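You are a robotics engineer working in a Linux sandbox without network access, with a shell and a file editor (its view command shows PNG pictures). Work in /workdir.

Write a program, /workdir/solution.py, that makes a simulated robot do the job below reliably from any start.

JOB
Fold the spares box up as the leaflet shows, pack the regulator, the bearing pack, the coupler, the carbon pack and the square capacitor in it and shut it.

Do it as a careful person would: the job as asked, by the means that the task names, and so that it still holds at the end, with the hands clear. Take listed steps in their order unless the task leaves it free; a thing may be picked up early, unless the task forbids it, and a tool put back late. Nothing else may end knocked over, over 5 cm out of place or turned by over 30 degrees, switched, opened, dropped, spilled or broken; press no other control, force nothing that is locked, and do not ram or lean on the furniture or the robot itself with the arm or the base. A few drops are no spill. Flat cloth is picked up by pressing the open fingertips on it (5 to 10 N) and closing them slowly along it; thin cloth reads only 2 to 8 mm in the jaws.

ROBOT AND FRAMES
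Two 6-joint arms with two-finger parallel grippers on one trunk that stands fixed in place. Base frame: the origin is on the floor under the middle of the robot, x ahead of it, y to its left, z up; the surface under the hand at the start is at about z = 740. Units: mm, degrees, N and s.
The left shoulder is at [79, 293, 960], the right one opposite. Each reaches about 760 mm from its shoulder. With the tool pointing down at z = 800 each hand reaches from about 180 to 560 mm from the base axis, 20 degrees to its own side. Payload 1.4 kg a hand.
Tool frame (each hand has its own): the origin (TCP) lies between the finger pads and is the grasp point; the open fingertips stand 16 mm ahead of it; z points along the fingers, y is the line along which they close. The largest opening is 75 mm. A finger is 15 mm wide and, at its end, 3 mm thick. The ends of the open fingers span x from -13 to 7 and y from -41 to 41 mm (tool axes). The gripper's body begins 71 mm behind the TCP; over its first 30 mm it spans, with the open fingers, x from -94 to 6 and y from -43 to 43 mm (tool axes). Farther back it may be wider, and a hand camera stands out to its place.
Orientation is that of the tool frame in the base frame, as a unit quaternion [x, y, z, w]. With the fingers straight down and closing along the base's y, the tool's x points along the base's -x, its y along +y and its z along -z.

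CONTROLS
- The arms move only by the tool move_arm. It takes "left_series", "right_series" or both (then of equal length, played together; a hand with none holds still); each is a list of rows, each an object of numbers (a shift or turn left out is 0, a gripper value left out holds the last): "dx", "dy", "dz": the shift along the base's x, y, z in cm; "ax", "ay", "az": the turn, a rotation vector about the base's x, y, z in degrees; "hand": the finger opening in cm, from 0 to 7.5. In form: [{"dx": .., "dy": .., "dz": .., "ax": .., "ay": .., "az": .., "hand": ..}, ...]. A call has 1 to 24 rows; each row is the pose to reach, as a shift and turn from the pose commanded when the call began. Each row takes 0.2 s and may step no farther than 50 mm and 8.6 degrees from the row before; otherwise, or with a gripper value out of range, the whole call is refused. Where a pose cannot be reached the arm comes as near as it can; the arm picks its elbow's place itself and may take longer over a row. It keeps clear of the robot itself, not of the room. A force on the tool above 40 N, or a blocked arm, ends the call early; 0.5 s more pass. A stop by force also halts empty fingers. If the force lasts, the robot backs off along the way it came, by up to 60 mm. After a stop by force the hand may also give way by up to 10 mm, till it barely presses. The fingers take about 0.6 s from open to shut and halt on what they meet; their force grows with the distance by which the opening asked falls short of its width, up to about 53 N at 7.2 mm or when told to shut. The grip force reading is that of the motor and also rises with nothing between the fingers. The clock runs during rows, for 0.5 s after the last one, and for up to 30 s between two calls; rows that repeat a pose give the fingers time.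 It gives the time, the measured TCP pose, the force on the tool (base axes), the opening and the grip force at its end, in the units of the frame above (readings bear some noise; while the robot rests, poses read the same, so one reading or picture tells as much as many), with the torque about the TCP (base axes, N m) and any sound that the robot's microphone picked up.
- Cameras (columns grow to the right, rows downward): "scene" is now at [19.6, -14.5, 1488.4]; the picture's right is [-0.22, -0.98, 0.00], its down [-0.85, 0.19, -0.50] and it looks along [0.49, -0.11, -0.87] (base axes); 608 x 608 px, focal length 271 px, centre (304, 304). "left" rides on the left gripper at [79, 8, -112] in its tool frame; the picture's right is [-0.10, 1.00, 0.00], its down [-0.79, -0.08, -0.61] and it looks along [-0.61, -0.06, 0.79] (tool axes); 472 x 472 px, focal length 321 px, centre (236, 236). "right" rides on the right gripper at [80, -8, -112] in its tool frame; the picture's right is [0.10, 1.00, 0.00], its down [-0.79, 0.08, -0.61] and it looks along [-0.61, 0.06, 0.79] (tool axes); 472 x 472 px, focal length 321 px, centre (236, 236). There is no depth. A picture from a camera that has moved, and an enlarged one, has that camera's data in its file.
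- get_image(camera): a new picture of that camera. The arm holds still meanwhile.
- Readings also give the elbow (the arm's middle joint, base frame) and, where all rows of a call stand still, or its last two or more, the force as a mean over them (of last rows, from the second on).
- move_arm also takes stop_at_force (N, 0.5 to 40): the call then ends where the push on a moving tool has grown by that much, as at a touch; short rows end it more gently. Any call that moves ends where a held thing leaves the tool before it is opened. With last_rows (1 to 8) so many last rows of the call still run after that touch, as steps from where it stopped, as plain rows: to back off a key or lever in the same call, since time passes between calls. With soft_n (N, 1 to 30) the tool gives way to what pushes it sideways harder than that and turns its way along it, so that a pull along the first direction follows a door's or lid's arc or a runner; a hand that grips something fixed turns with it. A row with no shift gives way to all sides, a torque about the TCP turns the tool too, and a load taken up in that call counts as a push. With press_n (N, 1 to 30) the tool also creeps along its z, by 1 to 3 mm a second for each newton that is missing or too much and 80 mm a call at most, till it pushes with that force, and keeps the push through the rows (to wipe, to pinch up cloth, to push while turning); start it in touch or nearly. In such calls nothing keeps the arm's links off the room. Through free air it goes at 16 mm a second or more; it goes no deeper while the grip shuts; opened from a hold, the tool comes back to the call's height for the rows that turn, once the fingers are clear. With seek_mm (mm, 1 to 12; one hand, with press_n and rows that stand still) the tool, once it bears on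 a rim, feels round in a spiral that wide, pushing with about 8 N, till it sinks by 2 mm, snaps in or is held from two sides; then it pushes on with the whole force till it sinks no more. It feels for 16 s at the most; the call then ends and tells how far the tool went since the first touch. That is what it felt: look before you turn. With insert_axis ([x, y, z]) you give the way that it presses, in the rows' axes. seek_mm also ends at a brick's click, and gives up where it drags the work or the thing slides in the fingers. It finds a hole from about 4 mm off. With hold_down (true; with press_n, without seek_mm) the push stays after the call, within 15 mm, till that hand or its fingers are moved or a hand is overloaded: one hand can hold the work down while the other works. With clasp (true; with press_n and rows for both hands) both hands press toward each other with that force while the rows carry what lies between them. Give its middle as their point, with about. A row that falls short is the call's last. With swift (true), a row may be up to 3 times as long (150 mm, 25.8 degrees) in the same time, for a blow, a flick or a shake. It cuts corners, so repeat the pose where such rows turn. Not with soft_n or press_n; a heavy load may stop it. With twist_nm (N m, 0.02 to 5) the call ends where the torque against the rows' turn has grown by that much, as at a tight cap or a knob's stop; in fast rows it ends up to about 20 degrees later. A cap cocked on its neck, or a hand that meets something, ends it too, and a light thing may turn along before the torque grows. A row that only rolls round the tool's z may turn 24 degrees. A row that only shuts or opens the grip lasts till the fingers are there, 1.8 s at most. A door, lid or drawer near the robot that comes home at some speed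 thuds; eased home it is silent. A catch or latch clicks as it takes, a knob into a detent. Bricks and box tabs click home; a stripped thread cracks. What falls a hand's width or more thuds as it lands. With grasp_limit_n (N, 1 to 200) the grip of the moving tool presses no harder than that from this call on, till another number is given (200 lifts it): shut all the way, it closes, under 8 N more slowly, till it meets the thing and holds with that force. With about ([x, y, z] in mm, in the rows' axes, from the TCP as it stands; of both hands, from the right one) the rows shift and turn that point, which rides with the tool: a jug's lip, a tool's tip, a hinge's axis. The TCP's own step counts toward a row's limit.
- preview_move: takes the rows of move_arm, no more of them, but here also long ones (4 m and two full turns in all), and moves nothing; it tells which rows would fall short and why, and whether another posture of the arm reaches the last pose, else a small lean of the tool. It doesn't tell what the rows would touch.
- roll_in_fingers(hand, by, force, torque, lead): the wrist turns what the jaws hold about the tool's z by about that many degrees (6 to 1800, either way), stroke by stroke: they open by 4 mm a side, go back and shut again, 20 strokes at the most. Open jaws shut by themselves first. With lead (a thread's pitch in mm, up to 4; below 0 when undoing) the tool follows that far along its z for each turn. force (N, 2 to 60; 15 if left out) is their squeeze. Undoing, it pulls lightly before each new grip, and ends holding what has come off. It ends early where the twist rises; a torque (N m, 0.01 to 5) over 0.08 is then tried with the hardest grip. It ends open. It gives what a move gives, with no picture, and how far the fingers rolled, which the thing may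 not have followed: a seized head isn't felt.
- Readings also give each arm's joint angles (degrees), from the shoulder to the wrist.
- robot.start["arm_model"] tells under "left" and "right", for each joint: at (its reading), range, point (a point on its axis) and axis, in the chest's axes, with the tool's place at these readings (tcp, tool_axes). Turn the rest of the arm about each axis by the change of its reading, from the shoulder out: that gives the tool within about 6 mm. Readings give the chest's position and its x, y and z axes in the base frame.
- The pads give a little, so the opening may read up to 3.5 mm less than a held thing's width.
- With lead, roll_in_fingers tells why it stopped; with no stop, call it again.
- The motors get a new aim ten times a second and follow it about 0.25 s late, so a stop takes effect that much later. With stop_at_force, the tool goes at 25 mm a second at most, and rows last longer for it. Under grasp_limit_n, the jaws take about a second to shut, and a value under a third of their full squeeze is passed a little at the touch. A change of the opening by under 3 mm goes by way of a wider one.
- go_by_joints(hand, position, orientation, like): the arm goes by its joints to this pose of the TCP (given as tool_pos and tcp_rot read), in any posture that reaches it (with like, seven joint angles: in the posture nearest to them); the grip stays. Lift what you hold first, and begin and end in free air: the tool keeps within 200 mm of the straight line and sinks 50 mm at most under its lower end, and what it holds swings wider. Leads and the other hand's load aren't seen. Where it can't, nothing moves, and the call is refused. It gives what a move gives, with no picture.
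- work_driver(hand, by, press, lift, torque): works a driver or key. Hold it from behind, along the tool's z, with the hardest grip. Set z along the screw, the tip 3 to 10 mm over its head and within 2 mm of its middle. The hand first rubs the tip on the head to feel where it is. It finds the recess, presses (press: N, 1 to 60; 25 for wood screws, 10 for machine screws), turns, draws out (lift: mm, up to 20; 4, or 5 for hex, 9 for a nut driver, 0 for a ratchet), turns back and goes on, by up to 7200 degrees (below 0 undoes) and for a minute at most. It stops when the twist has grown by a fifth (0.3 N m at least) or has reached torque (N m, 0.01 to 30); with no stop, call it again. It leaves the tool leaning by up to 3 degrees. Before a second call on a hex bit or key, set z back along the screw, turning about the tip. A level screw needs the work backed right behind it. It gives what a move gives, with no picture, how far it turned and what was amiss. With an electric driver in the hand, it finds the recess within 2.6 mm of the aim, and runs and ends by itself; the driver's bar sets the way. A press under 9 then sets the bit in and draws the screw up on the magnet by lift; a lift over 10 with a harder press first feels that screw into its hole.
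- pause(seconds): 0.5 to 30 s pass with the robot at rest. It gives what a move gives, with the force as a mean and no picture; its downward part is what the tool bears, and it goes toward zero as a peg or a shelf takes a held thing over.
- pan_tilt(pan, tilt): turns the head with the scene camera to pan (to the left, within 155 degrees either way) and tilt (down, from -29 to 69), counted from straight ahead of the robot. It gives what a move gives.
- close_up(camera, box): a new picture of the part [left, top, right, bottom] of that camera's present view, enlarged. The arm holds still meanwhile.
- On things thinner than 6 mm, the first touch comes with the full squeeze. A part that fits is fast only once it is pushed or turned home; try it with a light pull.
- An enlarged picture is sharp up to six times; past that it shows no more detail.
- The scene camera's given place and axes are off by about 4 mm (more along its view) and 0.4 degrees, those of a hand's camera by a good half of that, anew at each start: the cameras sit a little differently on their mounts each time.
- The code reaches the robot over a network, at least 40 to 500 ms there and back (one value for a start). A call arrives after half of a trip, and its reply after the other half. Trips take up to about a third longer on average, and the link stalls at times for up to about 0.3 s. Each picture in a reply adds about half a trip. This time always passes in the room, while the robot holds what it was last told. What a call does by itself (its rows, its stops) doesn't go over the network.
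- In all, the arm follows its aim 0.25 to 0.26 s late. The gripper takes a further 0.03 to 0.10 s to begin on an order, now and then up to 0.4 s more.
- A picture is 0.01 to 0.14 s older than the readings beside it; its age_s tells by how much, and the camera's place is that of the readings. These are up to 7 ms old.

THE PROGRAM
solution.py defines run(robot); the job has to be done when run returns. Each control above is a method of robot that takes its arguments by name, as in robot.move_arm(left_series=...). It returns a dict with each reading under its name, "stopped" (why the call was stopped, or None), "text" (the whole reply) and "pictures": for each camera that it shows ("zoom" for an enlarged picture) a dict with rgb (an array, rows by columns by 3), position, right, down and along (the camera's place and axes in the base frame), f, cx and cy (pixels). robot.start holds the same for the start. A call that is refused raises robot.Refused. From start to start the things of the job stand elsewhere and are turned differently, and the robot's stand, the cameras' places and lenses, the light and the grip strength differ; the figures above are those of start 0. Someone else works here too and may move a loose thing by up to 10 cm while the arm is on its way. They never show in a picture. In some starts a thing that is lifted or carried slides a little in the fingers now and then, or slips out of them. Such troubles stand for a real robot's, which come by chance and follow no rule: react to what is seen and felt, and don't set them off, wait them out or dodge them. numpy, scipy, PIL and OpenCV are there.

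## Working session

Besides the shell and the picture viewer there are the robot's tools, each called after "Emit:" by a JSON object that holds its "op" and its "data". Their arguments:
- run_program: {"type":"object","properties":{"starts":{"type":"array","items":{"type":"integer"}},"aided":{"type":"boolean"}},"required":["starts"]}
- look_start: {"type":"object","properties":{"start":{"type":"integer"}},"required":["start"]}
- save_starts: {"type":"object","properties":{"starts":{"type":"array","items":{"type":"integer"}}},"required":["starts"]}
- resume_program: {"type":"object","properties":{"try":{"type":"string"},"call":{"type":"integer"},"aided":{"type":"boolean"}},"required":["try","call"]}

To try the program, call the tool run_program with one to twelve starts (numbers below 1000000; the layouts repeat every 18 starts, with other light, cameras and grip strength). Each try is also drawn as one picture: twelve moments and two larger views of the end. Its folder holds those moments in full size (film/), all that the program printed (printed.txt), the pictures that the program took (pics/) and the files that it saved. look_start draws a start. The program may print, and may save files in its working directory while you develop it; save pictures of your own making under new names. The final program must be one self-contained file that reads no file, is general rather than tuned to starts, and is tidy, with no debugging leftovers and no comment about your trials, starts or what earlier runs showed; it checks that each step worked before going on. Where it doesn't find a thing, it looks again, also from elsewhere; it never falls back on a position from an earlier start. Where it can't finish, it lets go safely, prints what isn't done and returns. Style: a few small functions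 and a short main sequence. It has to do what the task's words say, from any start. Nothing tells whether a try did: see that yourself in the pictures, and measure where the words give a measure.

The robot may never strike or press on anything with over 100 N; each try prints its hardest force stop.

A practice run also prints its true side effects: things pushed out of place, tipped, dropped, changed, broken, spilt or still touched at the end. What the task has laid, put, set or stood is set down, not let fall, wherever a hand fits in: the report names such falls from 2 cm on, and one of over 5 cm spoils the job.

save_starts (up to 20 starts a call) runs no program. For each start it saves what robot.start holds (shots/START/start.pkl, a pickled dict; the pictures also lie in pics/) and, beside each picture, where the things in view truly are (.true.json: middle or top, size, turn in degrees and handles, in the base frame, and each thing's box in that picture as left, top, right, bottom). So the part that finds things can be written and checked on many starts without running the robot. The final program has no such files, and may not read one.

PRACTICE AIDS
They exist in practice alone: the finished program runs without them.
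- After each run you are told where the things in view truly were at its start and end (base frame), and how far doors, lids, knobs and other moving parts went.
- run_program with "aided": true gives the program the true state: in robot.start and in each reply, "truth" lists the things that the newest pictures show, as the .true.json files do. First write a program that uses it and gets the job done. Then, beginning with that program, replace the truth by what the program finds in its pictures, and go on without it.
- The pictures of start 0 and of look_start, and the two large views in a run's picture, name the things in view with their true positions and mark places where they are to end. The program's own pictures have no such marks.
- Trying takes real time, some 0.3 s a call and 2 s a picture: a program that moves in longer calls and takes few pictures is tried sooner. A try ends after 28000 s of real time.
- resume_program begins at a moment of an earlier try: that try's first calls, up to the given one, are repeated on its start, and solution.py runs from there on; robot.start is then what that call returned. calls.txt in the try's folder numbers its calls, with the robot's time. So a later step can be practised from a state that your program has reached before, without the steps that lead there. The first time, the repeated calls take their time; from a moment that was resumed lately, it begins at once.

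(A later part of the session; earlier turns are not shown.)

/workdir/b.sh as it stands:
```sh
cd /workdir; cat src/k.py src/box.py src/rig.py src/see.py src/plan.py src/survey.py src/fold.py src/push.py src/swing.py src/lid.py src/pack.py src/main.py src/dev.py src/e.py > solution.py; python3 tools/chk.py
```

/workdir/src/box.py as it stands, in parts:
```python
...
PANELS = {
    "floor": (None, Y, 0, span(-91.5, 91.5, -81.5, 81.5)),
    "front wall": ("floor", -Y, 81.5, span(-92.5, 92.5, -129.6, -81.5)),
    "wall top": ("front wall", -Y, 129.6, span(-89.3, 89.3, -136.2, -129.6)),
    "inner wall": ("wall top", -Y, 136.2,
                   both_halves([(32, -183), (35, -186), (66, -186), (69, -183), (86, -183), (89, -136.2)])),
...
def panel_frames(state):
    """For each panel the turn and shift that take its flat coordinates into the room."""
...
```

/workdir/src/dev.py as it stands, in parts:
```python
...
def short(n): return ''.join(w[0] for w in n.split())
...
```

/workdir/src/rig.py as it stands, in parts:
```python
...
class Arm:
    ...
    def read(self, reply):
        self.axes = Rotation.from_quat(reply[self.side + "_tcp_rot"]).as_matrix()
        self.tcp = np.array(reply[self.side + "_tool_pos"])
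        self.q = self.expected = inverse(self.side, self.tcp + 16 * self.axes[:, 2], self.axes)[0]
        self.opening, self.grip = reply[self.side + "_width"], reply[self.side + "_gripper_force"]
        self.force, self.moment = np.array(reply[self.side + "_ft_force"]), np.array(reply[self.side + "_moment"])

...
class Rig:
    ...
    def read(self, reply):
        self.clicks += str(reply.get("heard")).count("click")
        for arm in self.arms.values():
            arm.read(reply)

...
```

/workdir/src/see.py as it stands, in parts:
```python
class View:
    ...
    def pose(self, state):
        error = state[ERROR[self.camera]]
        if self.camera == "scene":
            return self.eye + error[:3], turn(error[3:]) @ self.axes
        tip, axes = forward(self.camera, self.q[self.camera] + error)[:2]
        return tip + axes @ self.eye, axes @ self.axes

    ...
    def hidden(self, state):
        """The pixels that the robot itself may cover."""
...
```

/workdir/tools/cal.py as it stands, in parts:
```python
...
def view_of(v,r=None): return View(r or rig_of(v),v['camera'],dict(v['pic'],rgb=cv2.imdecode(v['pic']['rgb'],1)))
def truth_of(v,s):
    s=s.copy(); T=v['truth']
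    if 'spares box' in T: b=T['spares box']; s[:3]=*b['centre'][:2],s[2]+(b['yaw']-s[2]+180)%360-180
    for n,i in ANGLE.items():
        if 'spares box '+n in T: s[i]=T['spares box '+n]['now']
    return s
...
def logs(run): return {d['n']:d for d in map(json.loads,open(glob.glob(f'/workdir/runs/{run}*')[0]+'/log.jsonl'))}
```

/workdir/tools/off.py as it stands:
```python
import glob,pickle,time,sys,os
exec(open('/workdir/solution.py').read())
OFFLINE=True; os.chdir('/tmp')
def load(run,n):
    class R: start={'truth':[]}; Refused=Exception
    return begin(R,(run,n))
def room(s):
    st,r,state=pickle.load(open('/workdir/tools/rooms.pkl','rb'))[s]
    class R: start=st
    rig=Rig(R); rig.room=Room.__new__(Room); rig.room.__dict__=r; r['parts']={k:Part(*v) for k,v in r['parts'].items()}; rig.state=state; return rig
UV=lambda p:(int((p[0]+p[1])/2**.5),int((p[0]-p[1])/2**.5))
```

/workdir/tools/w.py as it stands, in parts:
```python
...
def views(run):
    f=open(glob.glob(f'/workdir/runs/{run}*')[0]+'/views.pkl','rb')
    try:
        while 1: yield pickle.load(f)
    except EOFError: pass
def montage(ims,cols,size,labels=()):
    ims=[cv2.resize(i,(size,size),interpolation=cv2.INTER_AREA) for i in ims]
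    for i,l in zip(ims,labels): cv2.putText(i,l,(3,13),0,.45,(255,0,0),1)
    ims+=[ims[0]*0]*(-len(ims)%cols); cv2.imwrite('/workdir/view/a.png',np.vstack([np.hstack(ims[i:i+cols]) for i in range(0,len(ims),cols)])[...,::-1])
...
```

```bash
cd /workdir; cat src/lid.py src/pack.py; cat tools/cal.py; ls runs | tail -20
```

```text
def clamp_path(state, side, **how):
    """Take the tray by its double front wall, lean out of the lid's way with loose jaws, and leave."""
    at = stance(state, "front wall", **how)
    return ([at((-3, 90), 0, 40), at((-3, 31), 0, 40), at((-3, 31), 0, 0)],
            [at((2, 32), 0, 28, 1), at((3, 38), 16, 40, 1), at((4, 40), 32, 45, 1)],
            [at((10, 52), 32, 45, 1), at((70, 75), 25, 45, 1), at((85, 155), 0, 45, 1)])


def on_lid(wall, lid, far):
    return polar(48, wall) + polar(far, wall + lid)


def lid_path(state, side, **how):
    """Shut fingers come from behind the lid's edge, raise the back wall by it, and bring the lid over."""
    at, walls = stance(state, "back wall", **how), np.linspace(state[ANGLE["back wall"]], 90, 6)

    def behind(wall, lid, gap=3):
        lean, short = np.interp(wall, (35, 75), (42, 26)), np.interp(lid, (10, 43), (32, 78))
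        face = max(wall + lid, 98 - lean)
        tip = on_lid(wall, lid, 153) - polar(short, face) + polar(gap, face - 90)
        return at(tip, lean, 0, force=polar(1.7, face + 90))
    start = behind(walls[0], -2, 14)
    return ([drawn_back(start, 110), drawn_back(start, 0)],
            [behind(*angles) for angles in [*zip(walls, np.linspace(0, 10, 6)), (90, 20)]],
            [behind(90, 32), behind(90, 43)], [behind(90, 51), behind(90, 58)])


def backing_path(state, side, lean, whole=False, **how):
    """Shut fingers stand on the table behind the box; the whole path also leads there from the lid, and away."""
    at = stance(state, "back wall", **how)
    come = [at((-30, 115), 26, 0), at((30, 85), lean, 0), at((26, 10), lean, 0)]
    stand = [at((10, 6), lean, 0), at((10, -1), lean, 0, force=(0, -17))]
    return (come, stand, [at((18, 6), lean, 0), at((30, 90), lean, 0)]) if whole else (stand,)


def tuck_path(state, side, **how):
    """One open finger keeps the lid down, the other presses the lid flap in, and together they take it into the box."""
    at = partial(stance(state, "front wall", **how), finger=-1)
    spot = lambda lid, far: polar(far, 90 - lid) + (-163, 50)
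    return ([at((-66, 155), 0, 75), at(spot(65, 107), -2, 75, force=(0, -1))],
            [at(spot(66, 96), -3, 70, force=(-1.5, -1)), at(spot(66, 86), -3, 62, force=(-3.5, -1))],
            [at(spot(73, 86), 2, 62, force=(-3.5, -1)), at(spot(80, 86), 7, 62, force=(-3.5, -2))],
            [at(spot(81, 86), 7, 75, force=(0, -2)), at(spot(86, 86), 0, 75, force=(0, -6)), at(spot(92, 86), -5, 75, force=(0, -10))],
            [at(spot(88, 86), -5, 75), at((-82, 130), 0, 75)])


LID_PUSHES = dict(along=(-40, 0, 40), flip=(0, 180), skew=(0, 15, -15, 30, -30))
CLAMPS = dict(along=(-60, 0, 60), flip=(0, 180), skew=(0, 15, -15, 30, -30, 40, -40))


def shut_planner(rig):
    """A planner for the four parts that the two hands play in shutting the lid."""
    def planner(state):
        lift = plans(rig, state, lid_path, LID_PUSHES, NAMES)[0]
        lift = lift._replace(score=min(lift.score, rig.room.inside_edge(panel_frames(state)["floor"][1]) - 105))
        if lift.score < -5:
            return [lift]
        front = [other(lift.side)]
        clamp = plans(rig, state, clamp_path, CLAMPS, NAMES, front, swept(lift.side, lift.path(state)[1], 5))[0]
        tuck = plans(rig, state, tuck_path, LID_PUSHES, NAMES, front)[0]
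        beside = swept(tuck.side, sum(tuck.path(state)[:4], []), 15)
        return lift, clamp, tuck, plans(rig, state, backing_path, dict(LID_PUSHES, lean=(8, 16, 24)), NAMES, [lift.side], beside)[0]
    return planner


def shut(rig, name):
    lift, clamp, tuck, backing = arrange(rig, shut_planner(rig))
    front, rear = clamp.side, lift.side
    take, lean_out, leave = approach(rig, clamp)
    rig.move(front, take, 12, grip=25, rest=6)
    reach, up, over, down = approach(rig, lift)
    for side, stage, pace in ((rear, reach, 15), (rear, up, 10), (front, lean_out, 8), (rear, over, 8),
                              (front, leave[:2], 12), (rear, down, 8), (front, leave[2:], 20)):
        rig.move(side, stage, pace)
        tell(rig, "lid", side)
    travel_lid(rig)
    above, on_top = tuck.path(rig.state)[0]
    rig.move(front, [above], 15)
    look(rig, front)
    (_, on_top), *press, off = tuck.path(rig.state)
    rig.move(front, [on_top], 8)
    come, stand, go = backing.path(rig.state, whole=True)
    rig.move(rear, come + stand, 12)
    for step in sum(press, []):
        rig.move(front, [step], 6, rest=1)
        tell(rig, "tuck", front)
    rig.robot.pause(seconds=10)
    rig.move(rear, go, 12)
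    rig.move(front, off, 12)


def reach_path(state, side, part, spare, lean, turn, twist=0, tilt=0, short=0, goal=None, goals=None):
    """Jaws come down on both sides of a part, where it lies or where it is to lie."""
    axes = rot(Z, part.yaw + turn + twist) @ rot(Y, -lean) @ rot(Z, tilt) @ DOWN
    foot = part.centre - part.size[2] / 2 * Z if goals is None else goals[np.int_(goal)]
    up = max(7, part.size[2] - 16) + abs(lean) / 16 + np.abs(tilt) / 6
    tip = foot + (9 - np.asarray(short))[..., None] * axes[..., 2] * (1, 1, 0) + np.multiply.outer(up, Z)
    low = Step(tip, axes, min(75, max(part.size[:2]) + spare))
    return [raised(drawn_back(low, 45), 45), raised(drawn_back(low, 15), 30), low],


LEANS = (-15, 0, 12, 22, 30, 36)
SQUARE = dict(turn=(0, 90, 180, 270), twist=(0, -8, 8))
ANYHOW = dict(SQUARE, twist=range(-40, 41, 8), tilt=(0, -20, 20), short=(0, 5, 10))


@contextmanager
def ignoring(rig, *names):
    """Leave parts out of the things to keep clear of."""
    parts = rig.room.parts
    rig.room.parts = {name: part for name, part in parts.items() if name not in names}
    try:
        yield parts[names[0]]
    finally:
        rig.room.parts = parts


def plan_carry(rig, state, name, goals=None):
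    """The easiest plans to take a part up and to set it down level, in its berth or else at one of some places."""
    found, packing = [], goals is None
    goals, takes = (berth(state, name), SQUARE) if packing else (goals, ANYHOW)
    takes = dict(takes, turn=range(0, 360, 10), twist=[0]) if name == "coupler" else takes
    puts = dict(SQUARE if packing else dict(turn=range(0, 360, 15)), goal=range(len(goals)))
    with ignoring(rig, name) as part:
        for side, lean in product(HANDS, LEANS if packing else LEANS + (43, 48, 52, 55)):
            pick = put = plans(rig, state, partial(reach_path, part=part, lean=lean, spare=30), takes, sides=[side])[0]
            if pick.score > -15:
                how = dict(part=part._replace(yaw=state[2]), lean=lean, spare=8, tilt=pick.path.keywords.get("tilt", 0), goals=goals)
                put = plans(rig, state, partial(reach_path, **how), puts, sides=[side])[0]
            found.append((min(pick.score, put.score, 8) - abs(lean - 15) / 8, (pick, put)))
    return max(found, key=lambda way: way[0])[1]


def aim_at(rig, name, part, pick):
    """Hover over a part until it is seen to lie still where the jaws are aimed, and tell where that is."""
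    planned = part
    for tries in range(5):
        head = pick.path(rig.state, part=part)[0][0]
        rig.move(pick.side, [head], 15) if tries else travel(rig, pick.side, head)
        seen = sight_part(rig, pick.side, name, part)
        period = 90 if part.size[0] == part.size[1] else 180
        twist = (name != "coupler") * ((seen.yaw - planned.yaw + period / 2) % period - period / 2)
        if np.linalg.norm(seen.centre - planned.centre) > 30 or abs(twist) > 15:
            break
        part, moved = seen._replace(yaw=planned.yaw + twist), np.linalg.norm(seen.centre - part.centre)
        if tries and moved < 4:
            return part
    raise Trouble(f"the {name} has moved")


def sight_part(rig, side, name, part):
    found = sightings(rig, hand_view(rig, side), name, part.centre, 45)
    [note(rig, f"hand {name[:3]} {part.score:.2f}", part=(name, part)) for part in found]
    if not found or found[0].score < 0.35:
        raise Trouble(f"the {name} is not under the hand")
    return found[0]


def carry(rig, name, pick, place):
    """Take a part up and set it down elsewhere."""
    side, arm = pick.side, rig.arms[pick.side]
    show(pick, place)
    if worst((pick, place)) < -15:
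        raise Trouble(f"the {name} is out of reach")

    def holding(steps, pace, rest=0):
        rig.move(side, [step._replace(width=0) for step in steps], pace, grip=25, rest=rest)
        note(rig, f"w{arm.opening:.0f}")
        if arm.opening < 12:
            raise Trouble(f"the {name} is not in the jaws")
    with ignoring(rig, name) as part:
        high, low, down = pick.path(rig.state, part=aim_at(rig, name, part, pick))[0]
        rig.move(side, [low, down], 12)
        holding([down], 12, rest=12)
        holding([low, high], 20)
        high, low, down = place.path(rig.state)[0]
        travel(rig, side, high._replace(width=0), grip=25)
        holding([low, down, down._replace(force=-2 * Z)], 10)
        rig.move(side, [step._replace(width=arm.opening + 12) for step in [down] * 4 + [low, high]], 12)
    goal = place.path.keywords["goals"][int(place.path.keywords["goal"])]
    turned = place.path.keywords["turn"] + place.path.keywords.get("twist", 0) - pick.path.keywords["turn"]
    rig.room.parts[name] = part._replace(centre=goal + part.size[2] / 2 * Z, yaw=rig.state[2] + turned)
    after_carry(rig, side, name)


def to_box(rig, points, stops=()):
    """How far spots on the table are from the box, seen from above, where it stands and on its way through some stops."""
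    stops = np.array([rig.state[PLACE]] * 2 + list(stops))
    states = [placed(rig.state, place) for place in np.unique(np.linspace(stops[:-1], stops[1:], 5).reshape(-1, 3), axis=0)]
    return np.min([cdist(points[:, :2], np.r_[on_panels(state, SPOT_PANEL, SPOTS), [state[PLACE]]][:, :2]).min(1) for state in states], 0)


def to_shoulders(spots):
    return cdist(spots, list(BASE.values()))


def free_places(rig, name):
    """The places where a part would lie clear of everything else."""
    spots, others = MAP[::5, ::5].reshape(-1, 3), [part.centre for key, part in rig.room.parts.items() if key != name]
    return spots[(rig.room.distance(spots) > 50) & (rig.room.inside_edge(spots) > 45) & rig.room.known[cells_of(spots)]
                 & (cdist(spots, others).min(1) > 72) & (to_shoulders(spots).min(1) < 700) & (to_box(rig, spots) > 50)]


def clear_away(rig, name, stops):
    """Set a part aside if it lies on the blank or in the way that the box is to take."""
    spots = np.r_[[rig.room.parts[name].centre], free_places(rig, name)]
    worth = (np.minimum(to_box(rig, spots, stops), 65) + 2 * np.minimum(to_box(rig, spots), 65)
             - np.linalg.norm(spots - spots[0], axis=1) / 25 - np.maximum(to_shoulders(spots).min(1), 640) / 6)
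    spots = spots[np.argsort(-worth)[:min(60, np.sum(worth > worth[0] + 15))]]
    for first in range(0, len(spots), 5):
        team = plan_carry(rig, rig.state, name, spots[first:first + 5])
        if worst(team) > -2:
            return carry(rig, name, *team)


def berth(state, name):
    R, t = panel_frames(state)["floor"]
    return (t + R @ (*KINDS[name].berth, CARD / 2))[None]


def pack_planner(rig):
    """A planner for reaching every part's place in the box with a hand that leans little."""
    def planner(state):
        firm = Plan(rig.room.inside_edge(panel_frames(state)["floor"][1]) - 95, None, None)
        return [firm] + [plans(rig, state, partial(reach_path, part=part._replace(yaw=state[2]), lean=22, spare=8, goals=berth(state, name)),
                               dict(SQUARE, goal=[0]), sides=[min(HANDS, key=lambda side: np.linalg.norm(BASE[side] - part.centre))])[0]
                         for name, part in rig.room.parts.items()]
    return planner


def pack(rig, name):
    """Put a part in its place in the box, or else where it can be taken up in a better way."""
    team = plan_carry(rig, rig.state, name)
    if worst(team) > -2:
        carry(rig, name, *team)
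        rig.packed.append(name)
    else:
        spots = free_places(rig, name)
        spots = spots[np.argsort(to_shoulders(spots).max(1) - 2 * np.minimum(to_box(rig, spots), 90))]
        carry(rig, name, *plan_carry(rig, rig.state, name, spots[:36:3]))
exec(open('/workdir/tools/off.py').read())
sys.path.insert(0,'/workdir/tools'); from w import views,montage
class A: pass
def rig_of(v):
    r=Rig.__new__(Rig); r.robot=None; r.state=v['state'].copy(); r.spread=v['spread'].copy(); r.arms={}
    for h,(q,o) in v['arms'].items(): a=r.arms[h]=A(); a.q=q; a.opening=o
    return r
def view_of(v,r=None): return View(r or rig_of(v),v['camera'],dict(v['pic'],rgb=cv2.imdecode(v['pic']['rgb'],1)))
def truth_of(v,s):
    s=s.copy(); T=v['truth']
    if 'spares box' in T: b=T['spares box']; s[:3]=*b['centre'][:2],s[2]+(b['yaw']-s[2]+180)%360-180
    for n,i in ANGLE.items():
        if 'spares box '+n in T: s[i]=T['spares box '+n]['now']
    return s
def overlay(V,*states):
    im=V.rgb.copy()
    for s,c in zip(states,[(255,0,0),(0,255,0),(0,0,255)]):
        _,px,_,first=visible_rim(V,s)
        for p in px[first>.98]: cv2.circle(im,tuple(np.clip(p,-99,999).round().astype(int)),1,c,-1)
    return im
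def logs(run): return {d['n']:d for d in map(json.loads,open(glob.glob(f'/workdir/runs/{run}*')[0]+'/log.jsonl'))}
071_start16
071_start17
071_start9
072_start0
072_start11
072_start12
073_start0
073_start12
074_start12
075_start0
075_start12
076_start0
076_start12
076_start5
077_start12
078_start12
079_start1
079_start12
079_start2
079_start5
```

```bash
cd /workdir; cat tools/off.py; cat tools/w.py; cat tools/r.sh; cat tools/ed.py; cat > /tmp/a.py <<'E'
exec(open('/workdir/tools/cal.py').read())
for run in ('079_start1_','079_start12','079_start2','079_start5'):
    try: V=list(views(run.rstrip('_') if run!='079_start1_' else '079_start1'))
    except Exception as e: print(e); continue
    from collections import Counter
    print(run,Counter((v['camera'],v['tag'],'spares box' in v['truth']) for v in V))
print(V[20]['truth'].get('spares box'), V[20]['truth'].get('spares box lid'))
E
OMP_NUM_THREADS=1 python3 /tmp/a.py
```

```text
import glob,pickle,time,sys,os
exec(open('/workdir/solution.py').read())
OFFLINE=True; os.chdir('/tmp')
def load(run,n):
    class R: start={'truth':[]}; Refused=Exception
    return begin(R,(run,n))
def room(s):
    st,r,state=pickle.load(open('/workdir/tools/rooms.pkl','rb'))[s]
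    class R: start=st
    rig=Rig(R); rig.room=Room.__new__(Room); rig.room.__dict__=r; r['parts']={k:Part(*v) for k,v in r['parts'].items()}; rig.state=state; return rig
UV=lambda p:(int((p[0]+p[1])/2**.5),int((p[0]-p[1])/2**.5))
# w.py RUN n0 n1 [cols size] : montage of recorded views
import sys,glob,pickle,cv2,numpy as np
def views(run):
    f=open(glob.glob(f'/workdir/runs/{run}*')[0]+'/views.pkl','rb')
    try:
        while 1: yield pickle.load(f)
    except EOFError: pass
def montage(ims,cols,size,labels=()):
    ims=[cv2.resize(i,(size,size),interpolation=cv2.INTER_AREA) for i in ims]
    for i,l in zip(ims,labels): cv2.putText(i,l,(3,13),0,.45,(255,0,0),1)
    ims+=[ims[0]*0]*(-len(ims)%cols); cv2.imwrite('/workdir/view/a.png',np.vstack([np.hstack(ims[i:i+cols]) for i in range(0,len(ims),cols)])[...,::-1])
if __name__=='__main__':
    a=sys.argv[1:]; V=[v for v in views(a[0]) if int(a[1])<=v['n']<=int(a[2])]
    montage([cv2.imdecode(v['pic']['rgb'],1) for v in V],int(a[3]),int(a[4]),[f"{v['n']} {v['camera']} {v['tag']}" for v in V])
# r.sh RUN CALL STAGE LAST [extra python] : set up a resume
d=$(ls -d /workdir/runs/$1* | head -1); c=$(python3 - <<E
import json
c=None
for l in open('$d/log.jsonl'):
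    d=json.loads(l)
    if d['n']<=$2 and d.get('clock'): c=d['clock']
print(c)
E
)
sed -i '/^SAVED/,$d' /workdir/src/e.py; echo "SAVED=('$(basename $d)',$2,$3); LAST=$4" >> /workdir/src/e.py; echo "$5" >> /workdir/src/e.py; sh /workdir/b.sh; grep "^ *$2\b" $d/calls.txt | cut -c1-80; echo clock $c
import glob
def sub(a,b):
    fs=[f for f in glob.glob('/workdir/src/*.py') if a in open(f).read()]
    if len(fs)!=1 or open(fs[0]).read().count(a)!=1: print('EDIT FAILED',fs,a[:80]); return
    s=open(fs[0]).read(); open(fs[0],'w').write(s.replace(a,b))
def redef(name,text):
    "replace a top-level def/class (up to the next top-level statement)"
    import re
    pat=re.compile(r'^(?:@\w+\n)?(?:def|class) %s\b.*?\n(?=\n\n\S|\Z)'%name,re.S|re.M)
    fs=[f for f in glob.glob('/workdir/src/*.py') if pat.search(open(f).read())]
    if len(fs)!=1: print('REDEF FAILED',name,fs); return
    s=open(fs[0]).read(); open(fs[0],'w').write(pat.sub(lambda m:text.lstrip('\n'),s,1))
079_start1_ Counter({('scene', '', True): 22, ('left', '', True): 17, ('scene', 'review', True): 14, ('left', 'review', True): 13, ('right', '', True): 3})
079_start12 Counter({('scene', 'review', True): 45, ('right', 'review', True): 39, ('right', '', True): 32, ('left', '', True): 21, ('scene', '', True): 19, ('left', 'review', True): 19})
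079_start2 Counter({('right', '', True): 60, ('scene', 'review', True): 46, ('right', 'review', True): 38, ('left', '', True): 34, ('scene', '', True): 29, ('left', 'review', True): 18})
079_start5 Counter({('scene', 'review', True): 30, ('right', '', True): 25, ('right', 'review', True): 22, ('scene', '', True): 21, ('left', '', True): 19, ('left', 'review', True): 10})
{'name': 'spares box', 'centre': [293.0, -178.0, 741.0], 'size': [183.0, 163.0, 3.0], 'yaw': 105.0, 'tilt': 0, 'foot_top_z': [740.0, 743.0]} None
```

```bash
cd /workdir; cat > /tmp/a.py <<'E'
exec(open('/workdir/tools/cal.py').read())
V=[v for v in views('079_start2') if v['tag']=='review']
S=[i for i,v in enumerate(V) if v['camera']=='scene']
print([(V[i]['n'],V[i]['way'][:4],short(V[i]['name']),round(V[i]['truth'].get('spares box '+V[i]['name'],{}).get('now',-1))) for i in S])
sel=[S[k] for k in (0,2,13,22,30,38)]
W=[V[i-1] for i in sel]+[V[i] for i in sel]
W=[W[k] for k in (0,6,1,7,2,8,3,9,4,10,5,11)]
montage([cv2.imdecode(v['pic']['rgb'],1) for v in W],4,450,[f"{v['n']} {v['way']} {v['name']}" for v in W])
E
OMP_NUM_THREADS=1 python3 /tmp/a.py
```

```text
[(119, 'peel', 'ls', -1), (139, 'sque', 'ls', -1), (159, 'sque', 'ls', -1), (180, 'sque', 'ls', -1), (207, 'peel', 'rs', -1), (235, 'peel', 'rs', -1), (257, 'sque', 'rs', -1), (279, 'sque', 'rs', -1), (301, 'sque', 'rs', -1), (322, 'sque', 'rs', -1), (342, 'sque', 'rs', -1), (357, 'push', 'lbe', 65), (371, 'push', 'lbe', 75), (385, 'push', 'lbe', 75), (399, 'push', 'lbe', 89), (413, 'push', 'rfe', -1), (430, 'push', 'lfe', -1), (438, 'push', 'rbe', -1), (446, 'push', 'rbe', 0), (460, 'push', 'rbe', 83), (468, 'bow', 'fw', -1), (477, 'bow', 'fw', 0), (488, 'bow', 'fw', 26), (520, 'rais', 'fw', 31), (540, 'rais', 'fw', -1), (560, 'sque', 'wt', 75),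 (593, 'rais', 'fw', 40), (646, 'roll', 'wt', 80), (654, 'bow', 'bw', -1), (665, 'bow', 'bw', -1), (679, 'grab', 'rlw', -1), (687, 'grab', 'lf', 0), (701, 'grab', 'lf', 40), (711, 'grab', 'llw', 1), (725, 'grab', 'llw', 42), (735, 'sque', 'rlw', -1), (756, 'sque', 'rlw', -1), (776, 'sque', 'rlw', -1), (797, 'sque', 'rlw', -1), (817, 'sque', 'rlw', -1), (825, 'sque', 'llw', -1), (845, 'sque', 'llw', -1), (867, 'sque', 'lf', 63), (875, 'sque', 'lf', 63), (1004, 'shut', 'l', -2), (1037, 'shut', 'l', -1)]
```

View /workdir/view/a.png

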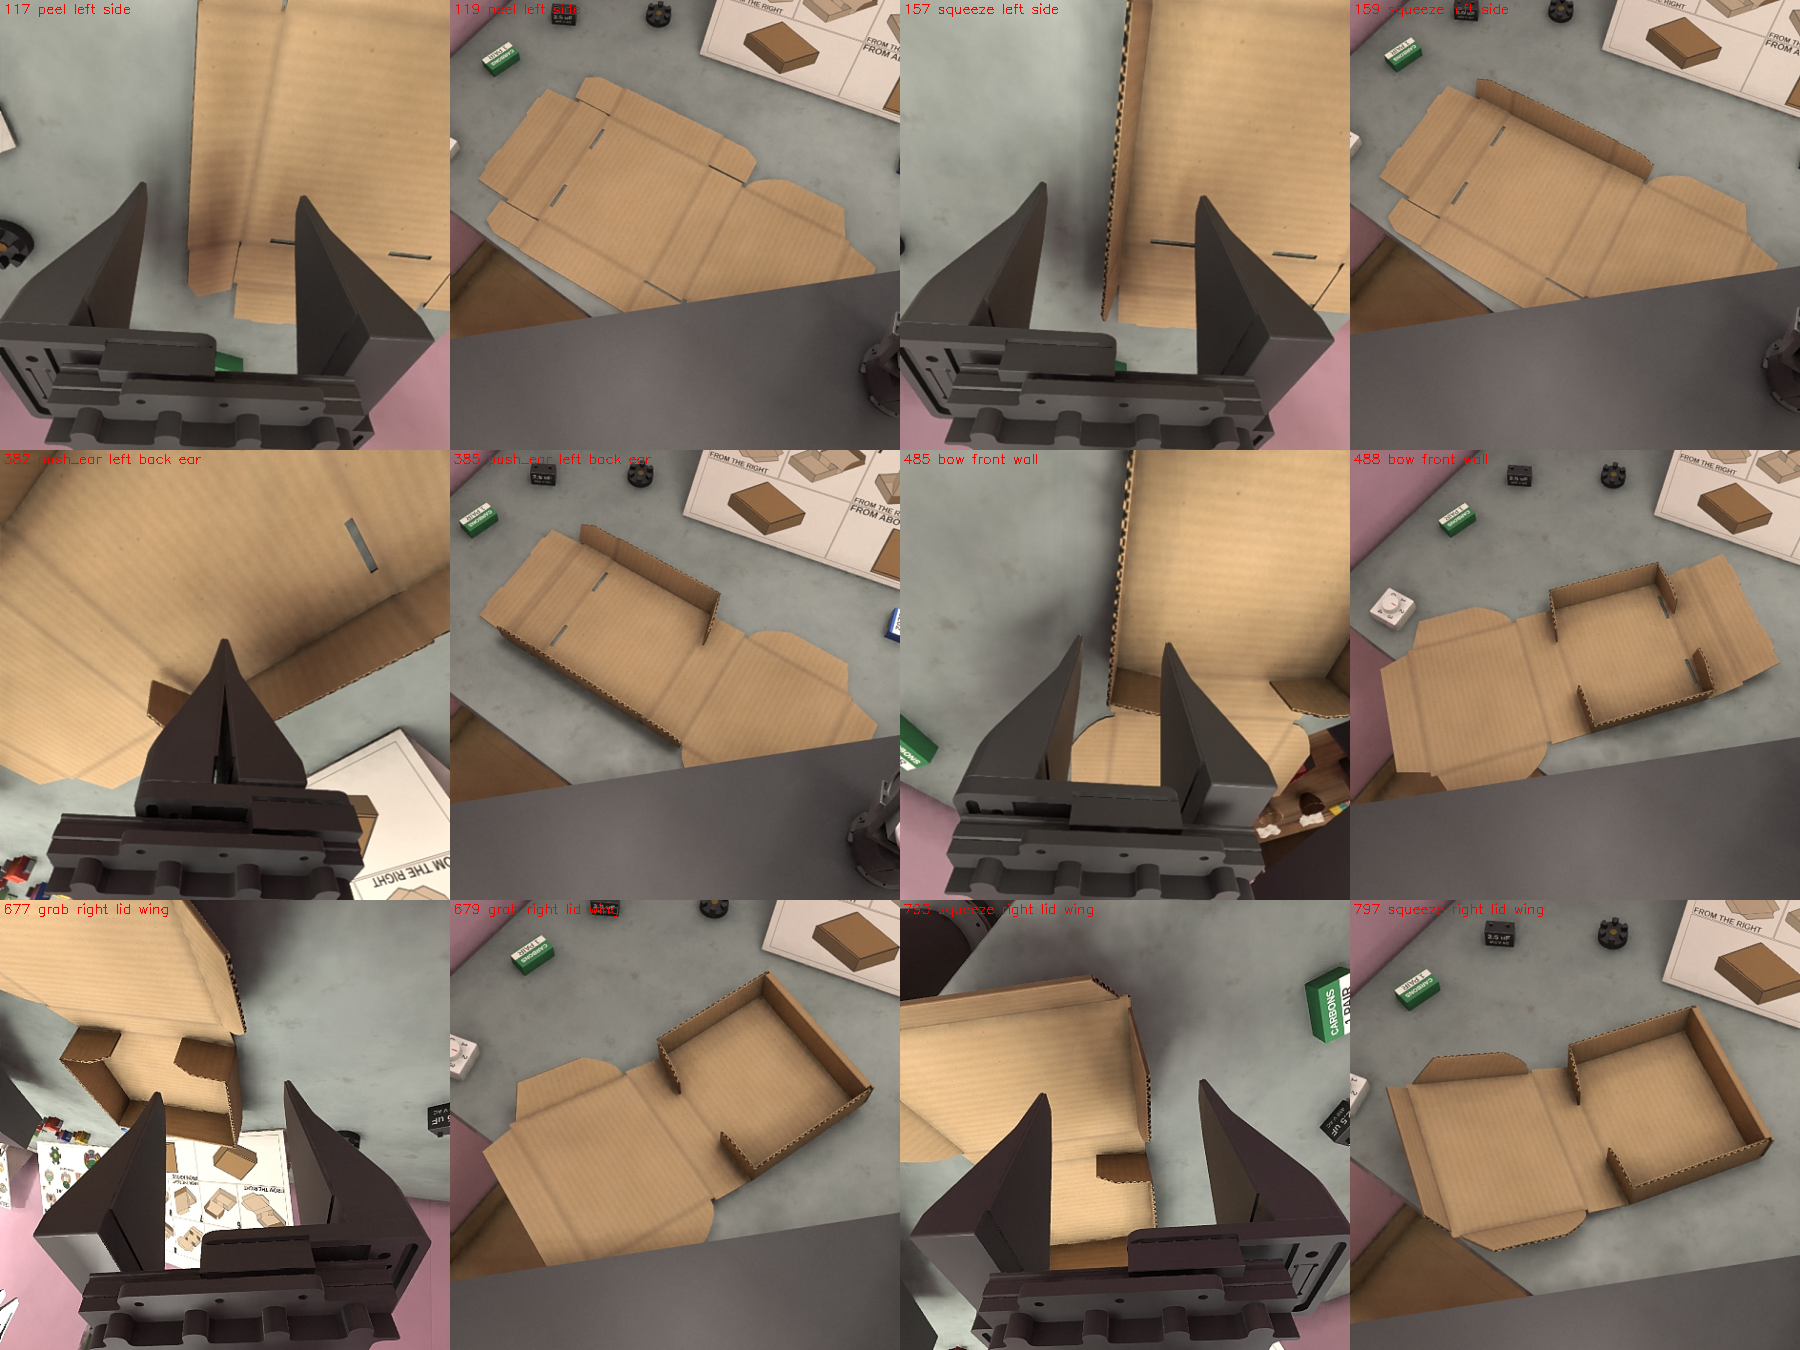

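```bash
cd /workdir; cat > /tmp/a.py <<'E'
exec(open('/workdir/tools/cal.py').read())
for f in sorted(glob.glob('/workdir/shots/*/start.pkl'),key=lambda f:int(f.split('/')[-2])):
    st=pickle.load(open(f,'rb')); out=[]
    for c,p in st['pictures'].items():
        im=cv2.GaussianBlur(np.asarray(p['rgb']).astype(np.float32),(0,0),1.5); b=(im[...,0]-im[...,2])/(im.sum(2)+20); L=im.sum(2)
        m=L>np.quantile(L,.5); h,e=np.histogram(b[m],np.arange(-.1,.4,.01)); h=cv2.GaussianBlur(h[None]*1.,(0,0),1)[0]
        pk=[i for i in range(1,len(h)-1) if h[i]>h[i-1] and h[i]>=h[i+1] and h[i]>h.max()*.08]
        out.append(c[0]+':'+','.join('%d'%round(100*e[i]) for i in pk))
    print(f.split('/')[-2],*out,end=' | ')
E
OMP_NUM_THREADS=1 python3 /tmp/a.py
```

```text
0 s:-5,-1,5,14 r:-4,1,4,15 l:-2,4,12 | 1 s:-8,-3,2,13 r:0,4,15 l:0,4,15 | 2 s:2,8,17 r:1,7,16 l:1,7,15 | 3 s:-2,1,9 r:-5,-1,9 l:-6,0,8 | 4 s:-3,2,11 r:-5,0,10 l:-3,2,11 | 5 s:0,4,13 r:0,14 l:1,6,14 | 6 s:-2,3,11 r:1,5,14 l:-1,6,13 | 7 s:2,12 r:-2,1,12 l:-2,3,11 | 8 s:-3,1,5,14 r:0,13 l:-2,3,12 | 9 s:-3,3,9 r:-2,3,11 l:0,6,12 | 10 s:2,8,17 r:-1,3,13 l:-1,6,13 | 11 s:-5,1,6,16 r:2,7,16 l:-3,4,12 | 12 s:-2,4,11 r:-3,1,10 l:-3,4,10 | 13 s:-4,-1,4,12 r:-6,-1,7 l:-3,6,10 | 14 s:-5,0,9 r:-5,-1,9 l:-2,4,11 | 15 s:-2,4,12 r:-1,2,12 l:-3,4,11 | 16 s:1,5,14 r:2,15 l:1,8,18 | 17 s:-3,2,10 r:-3,11 l:-4,3,11 | 
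```

```bash
cd /workdir; cat > /tmp/new.py <<'E'
CORNERS = [np.c_[outline, np.zeros(len(outline))] for *_, outline in PANELS.values()]
def render(view, state, step=2):
    eye, axes = view.pose(state)
    size = len(view.rgb) // step
    if not hasattr(view,'rays'):
        view.rays = np.dstack([(np.dstack(np.mgrid[:size, :size][::-1]) * step - view.centre) / view.f, np.ones((size, size))]).reshape(-1, 3).astype(np.float32)
    near, seen, normals = np.zeros(size * size, np.float32), np.full(size * size, -1), []
    for i, (R, t) in enumerate(panel_frames(state).values()):
        R, t = axes.T @ R, (t - eye) @ axes
        local = CORNERS[i] @ R.T + t
        pixels = (view.centre + view.f * local[:, :2] / np.maximum(local[:, 2:], 5)) / step
        inside = np.flatnonzero(cv2.fillPoly(np.zeros((size, size), np.uint8), [(pixels * 8).astype(np.int32)], 1, shift=3).view(bool))
        nearness = view.rays[inside] @ (R[:, 2] / (t @ R[:, 2])).astype(np.float32)
        first = nearness > near[inside]
        near[inside[first]], seen[inside[first]] = nearness[first], i
        normals.append(R[:, 2] * np.sign(t @ R[:, 2]))
    return seen.reshape(size, size), np.array(normals)
E
cat > /tmp/a.py <<'E'
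exec(open('/workdir/tools/cal.py').read()); exec(open('/tmp/new.py').read())
for run in ('079_start12','079_start2','079_start5'):
  R={}
  for v in list(views(run))[::3]:
    V=view_of(v); s=truth_of(v,v['state']); render(V,s); t=time.time(); ids,_=render(V,s); t=time.time()-t; ok=V.hidden(s)[::2,::2][:len(ids),:len(ids)]==0
    y=((V.smooth@[.5,.5,-1])/V.light)[::2,::2][:len(ids),:len(ids)]
    R.setdefault(v['camera'],[]).append([100*np.median(y[ok&(ids<0)]),100*np.median(y[ok&(ids>=0)]),t*1000,len(V.rgb)])
  for c in R: print(run,c,np.nanquantile(R[c],[.1,.5,.9],axis=0).T.round(1).tolist())
E
OMP_NUM_THREADS=1 python3 /tmp/a.py 2>&1 | grep -v -i warn
```

```text
  return _methods._mean(a, axis=axis, dtype=dtype,
  ret = ret.dtype.type(ret / rcount)
079_start12 scene [[-1.1, -0.7, 0.2], [8.7, 8.8, 9.1], [2.2, 2.8, 3.1], [608.0, 608.0, 608.0]]
079_start12 left [[-1.6, -1.2, 2.3], [8.7, 8.7, 10.7], [1.8, 2.1, 2.5], [472.0, 472.0, 472.0]]
079_start12 right [[-1.6, -1.3, 5.0], [8.7, 9.0, 9.3], [2.1, 2.2, 2.8], [472.0, 472.0, 472.0]]
079_start2 scene [[2.6, 2.6, 3.2], [13.0, 13.1, 13.2], [2.3, 3.1, 3.3], [608.0, 608.0, 608.0]]
079_start2 left [[2.1, 2.3, 2.5], [11.9, 12.5, 15.4], [1.7, 2.1, 3.0], [472.0, 472.0, 472.0]]
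079_start2 right [[2.1, 2.3, 2.5], [12.6, 12.9, 13.4], [1.4, 2.3, 2.9], [472.0, 472.0, 472.0]]
079_start5 scene [[1.0, 1.1, 1.5], [10.9, 11.2, 11.4], [2.0, 3.0, 3.3], [608.0, 608.0, 608.0]]
079_start5 left [[1.6, 1.7, 3.4], [11.2, 11.6, 12.3], [1.7, 2.1, 2.3], [472.0, 472.0, 472.0]]
079_start5 right [[1.3, 1.5, 1.7], [11.5, 11.9, 12.1], [1.8, 2.4, 2.8], [472.0, 472.0, 472.0]]
```

```bash
cd /workdir; cat > /tmp/a.py <<'E'
exec(open('/workdir/tools/cal.py').read())
L=logs('079_start2')
for n in list(range(112,123))+list(range(200,210))+list(range(793,800)):
    d=L[n]; print(n,d['call'][:6],' '.join(f"{short(t['name'][11:])}={t.get('now',0):.0f}" for t in d.get('truth',[]) if t['name'].startswith('spares box')))
E
OMP_NUM_THREADS=1 python3 /tmp/a.py 2>&1 | grep -v -i warn
```

```text
112 move_a =0 i=0 ls=26 lbe=0 lfe=0 bw=0 fw=0 wt=-0 iw=0 llw=0 rs=0
113 move_a =0 i=0 ls=35 lbe=0 lfe=0 bw=0 fw=0 wt=-0 iw=0 llw=0 rs=0
114 move_a =0 i=0 ls=44 lbe=0 lfe=0 bw=0 fw=0 wt=-0 iw=0 rs=0 llw=0
115 move_a =0 i=0 ls=52 lbe=0 lfe=0 bw=0 fw=0 wt=-0 iw=0 rs=0 llw=0
116 move_a =0 i=0 ls=23 lbe=0 lfe=0 fw=0 bw=0 wt=-0 iw=0 llw=0 rs=0
117 get_im =0 i=0 ls=23 lbe=0 lfe=0 bw=0 fw=0 wt=-0 iw=0 llw=0 rs=0
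118 move_a =0 i=0 lf=-0 llw=0 l=-0 lbe=0 rfe=-0
119 close_ =0 i=0 lf=-0 llw=0 l=-0 lbe=0 rfe=-0
120 move_a =0 i=0 ls=23 lfe=0 lbe=0 fw=0 bw=0 wt=-0 iw=0 llw=0 rs=0
121 get_im =0 i=0 ls=23 lfe=0 lbe=0 fw=0 bw=0 wt=-0 iw=0 llw=0 rs=0
122 move_a =0 i=0 ls=23 lbe=0 lfe=0 bw=0 fw=0 wt=-0 iw=0 llw=0 rs=0
200 move_a =0 i=0 rs=8 rfe=0 fw=0 wt=-0 iw=0 rbe=0 bw=0 ls=83 lfe=0
201 move_a =0 i=0 rs=8 rfe=0 fw=0 wt=-0 iw=0 rbe=0 bw=0 ls=83 lfe=0
202 move_a =0 i=0 rs=8 rfe=0 fw=0 wt=-0 iw=0 rbe=0 bw=0 ls=83 lfe=0
203 move_a =0 i=0 rs=8 rfe=0 fw=0 wt=-0 rbe=0 iw=0 bw=-0 lfe=0 ls=83
204 get_im =0 i=0 rs=8 rfe=0 fw=0 wt=-0 rbe=0 iw=0 bw=-0 ls=83 lfe=0
205 move_a =0 i=0 lf=0 llw=0 l=0 lbe=1 rfe=0
206 move_a =0 i=0 lf=0 llw=0 l=0 lbe=1 rfe=0
207 close_ =0 i=0 lf=0 llw=0 l=0 lbe=1 rfe=0
208 move_a =0 i=0 rfe=0 rs=8 fw=0 wt=-0 iw=0 rbe=0 lfe=0 bw=-0 ls=83
209 move_a =0 i=0 rfe=0 rs=8 fw=0 wt=-0 iw=0 rbe=0 bw=-0 lfe=0 ls=83
793 pause =0 i=0 rlw=140 l=-0 lf=40 bw=24 rbe=81 llw=41 lbe=87 rs=89 ls=91
794 move_a =0 i=0 rlw=83 lf=40 l=-1 rbe=81 llw=41 bw=25 lbe=87 rs=89 ls=91
795 get_im =0 i=0 rlw=83 lf=40 l=-1 rbe=81 llw=41 bw=25 lbe=87 rs=89 ls=91
796 move_a =0 i=0 lf=40 lfe=90 wt=80 ls=91 fw=90 iw=99
797 close_ =0 i=0 lf=40 lfe=90 wt=80 ls=91 fw=90 iw=99
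798 move_a =0 i=0 rlw=83 lf=40 l=-1 rbe=81 llw=41 bw=25 lbe=87 rs=89 ls=91
799 get_im =0 i=0 rlw=83 lf=40 l=-1 rbe=81 llw=41 bw=25 lbe=87 rs=89 ls=91
```

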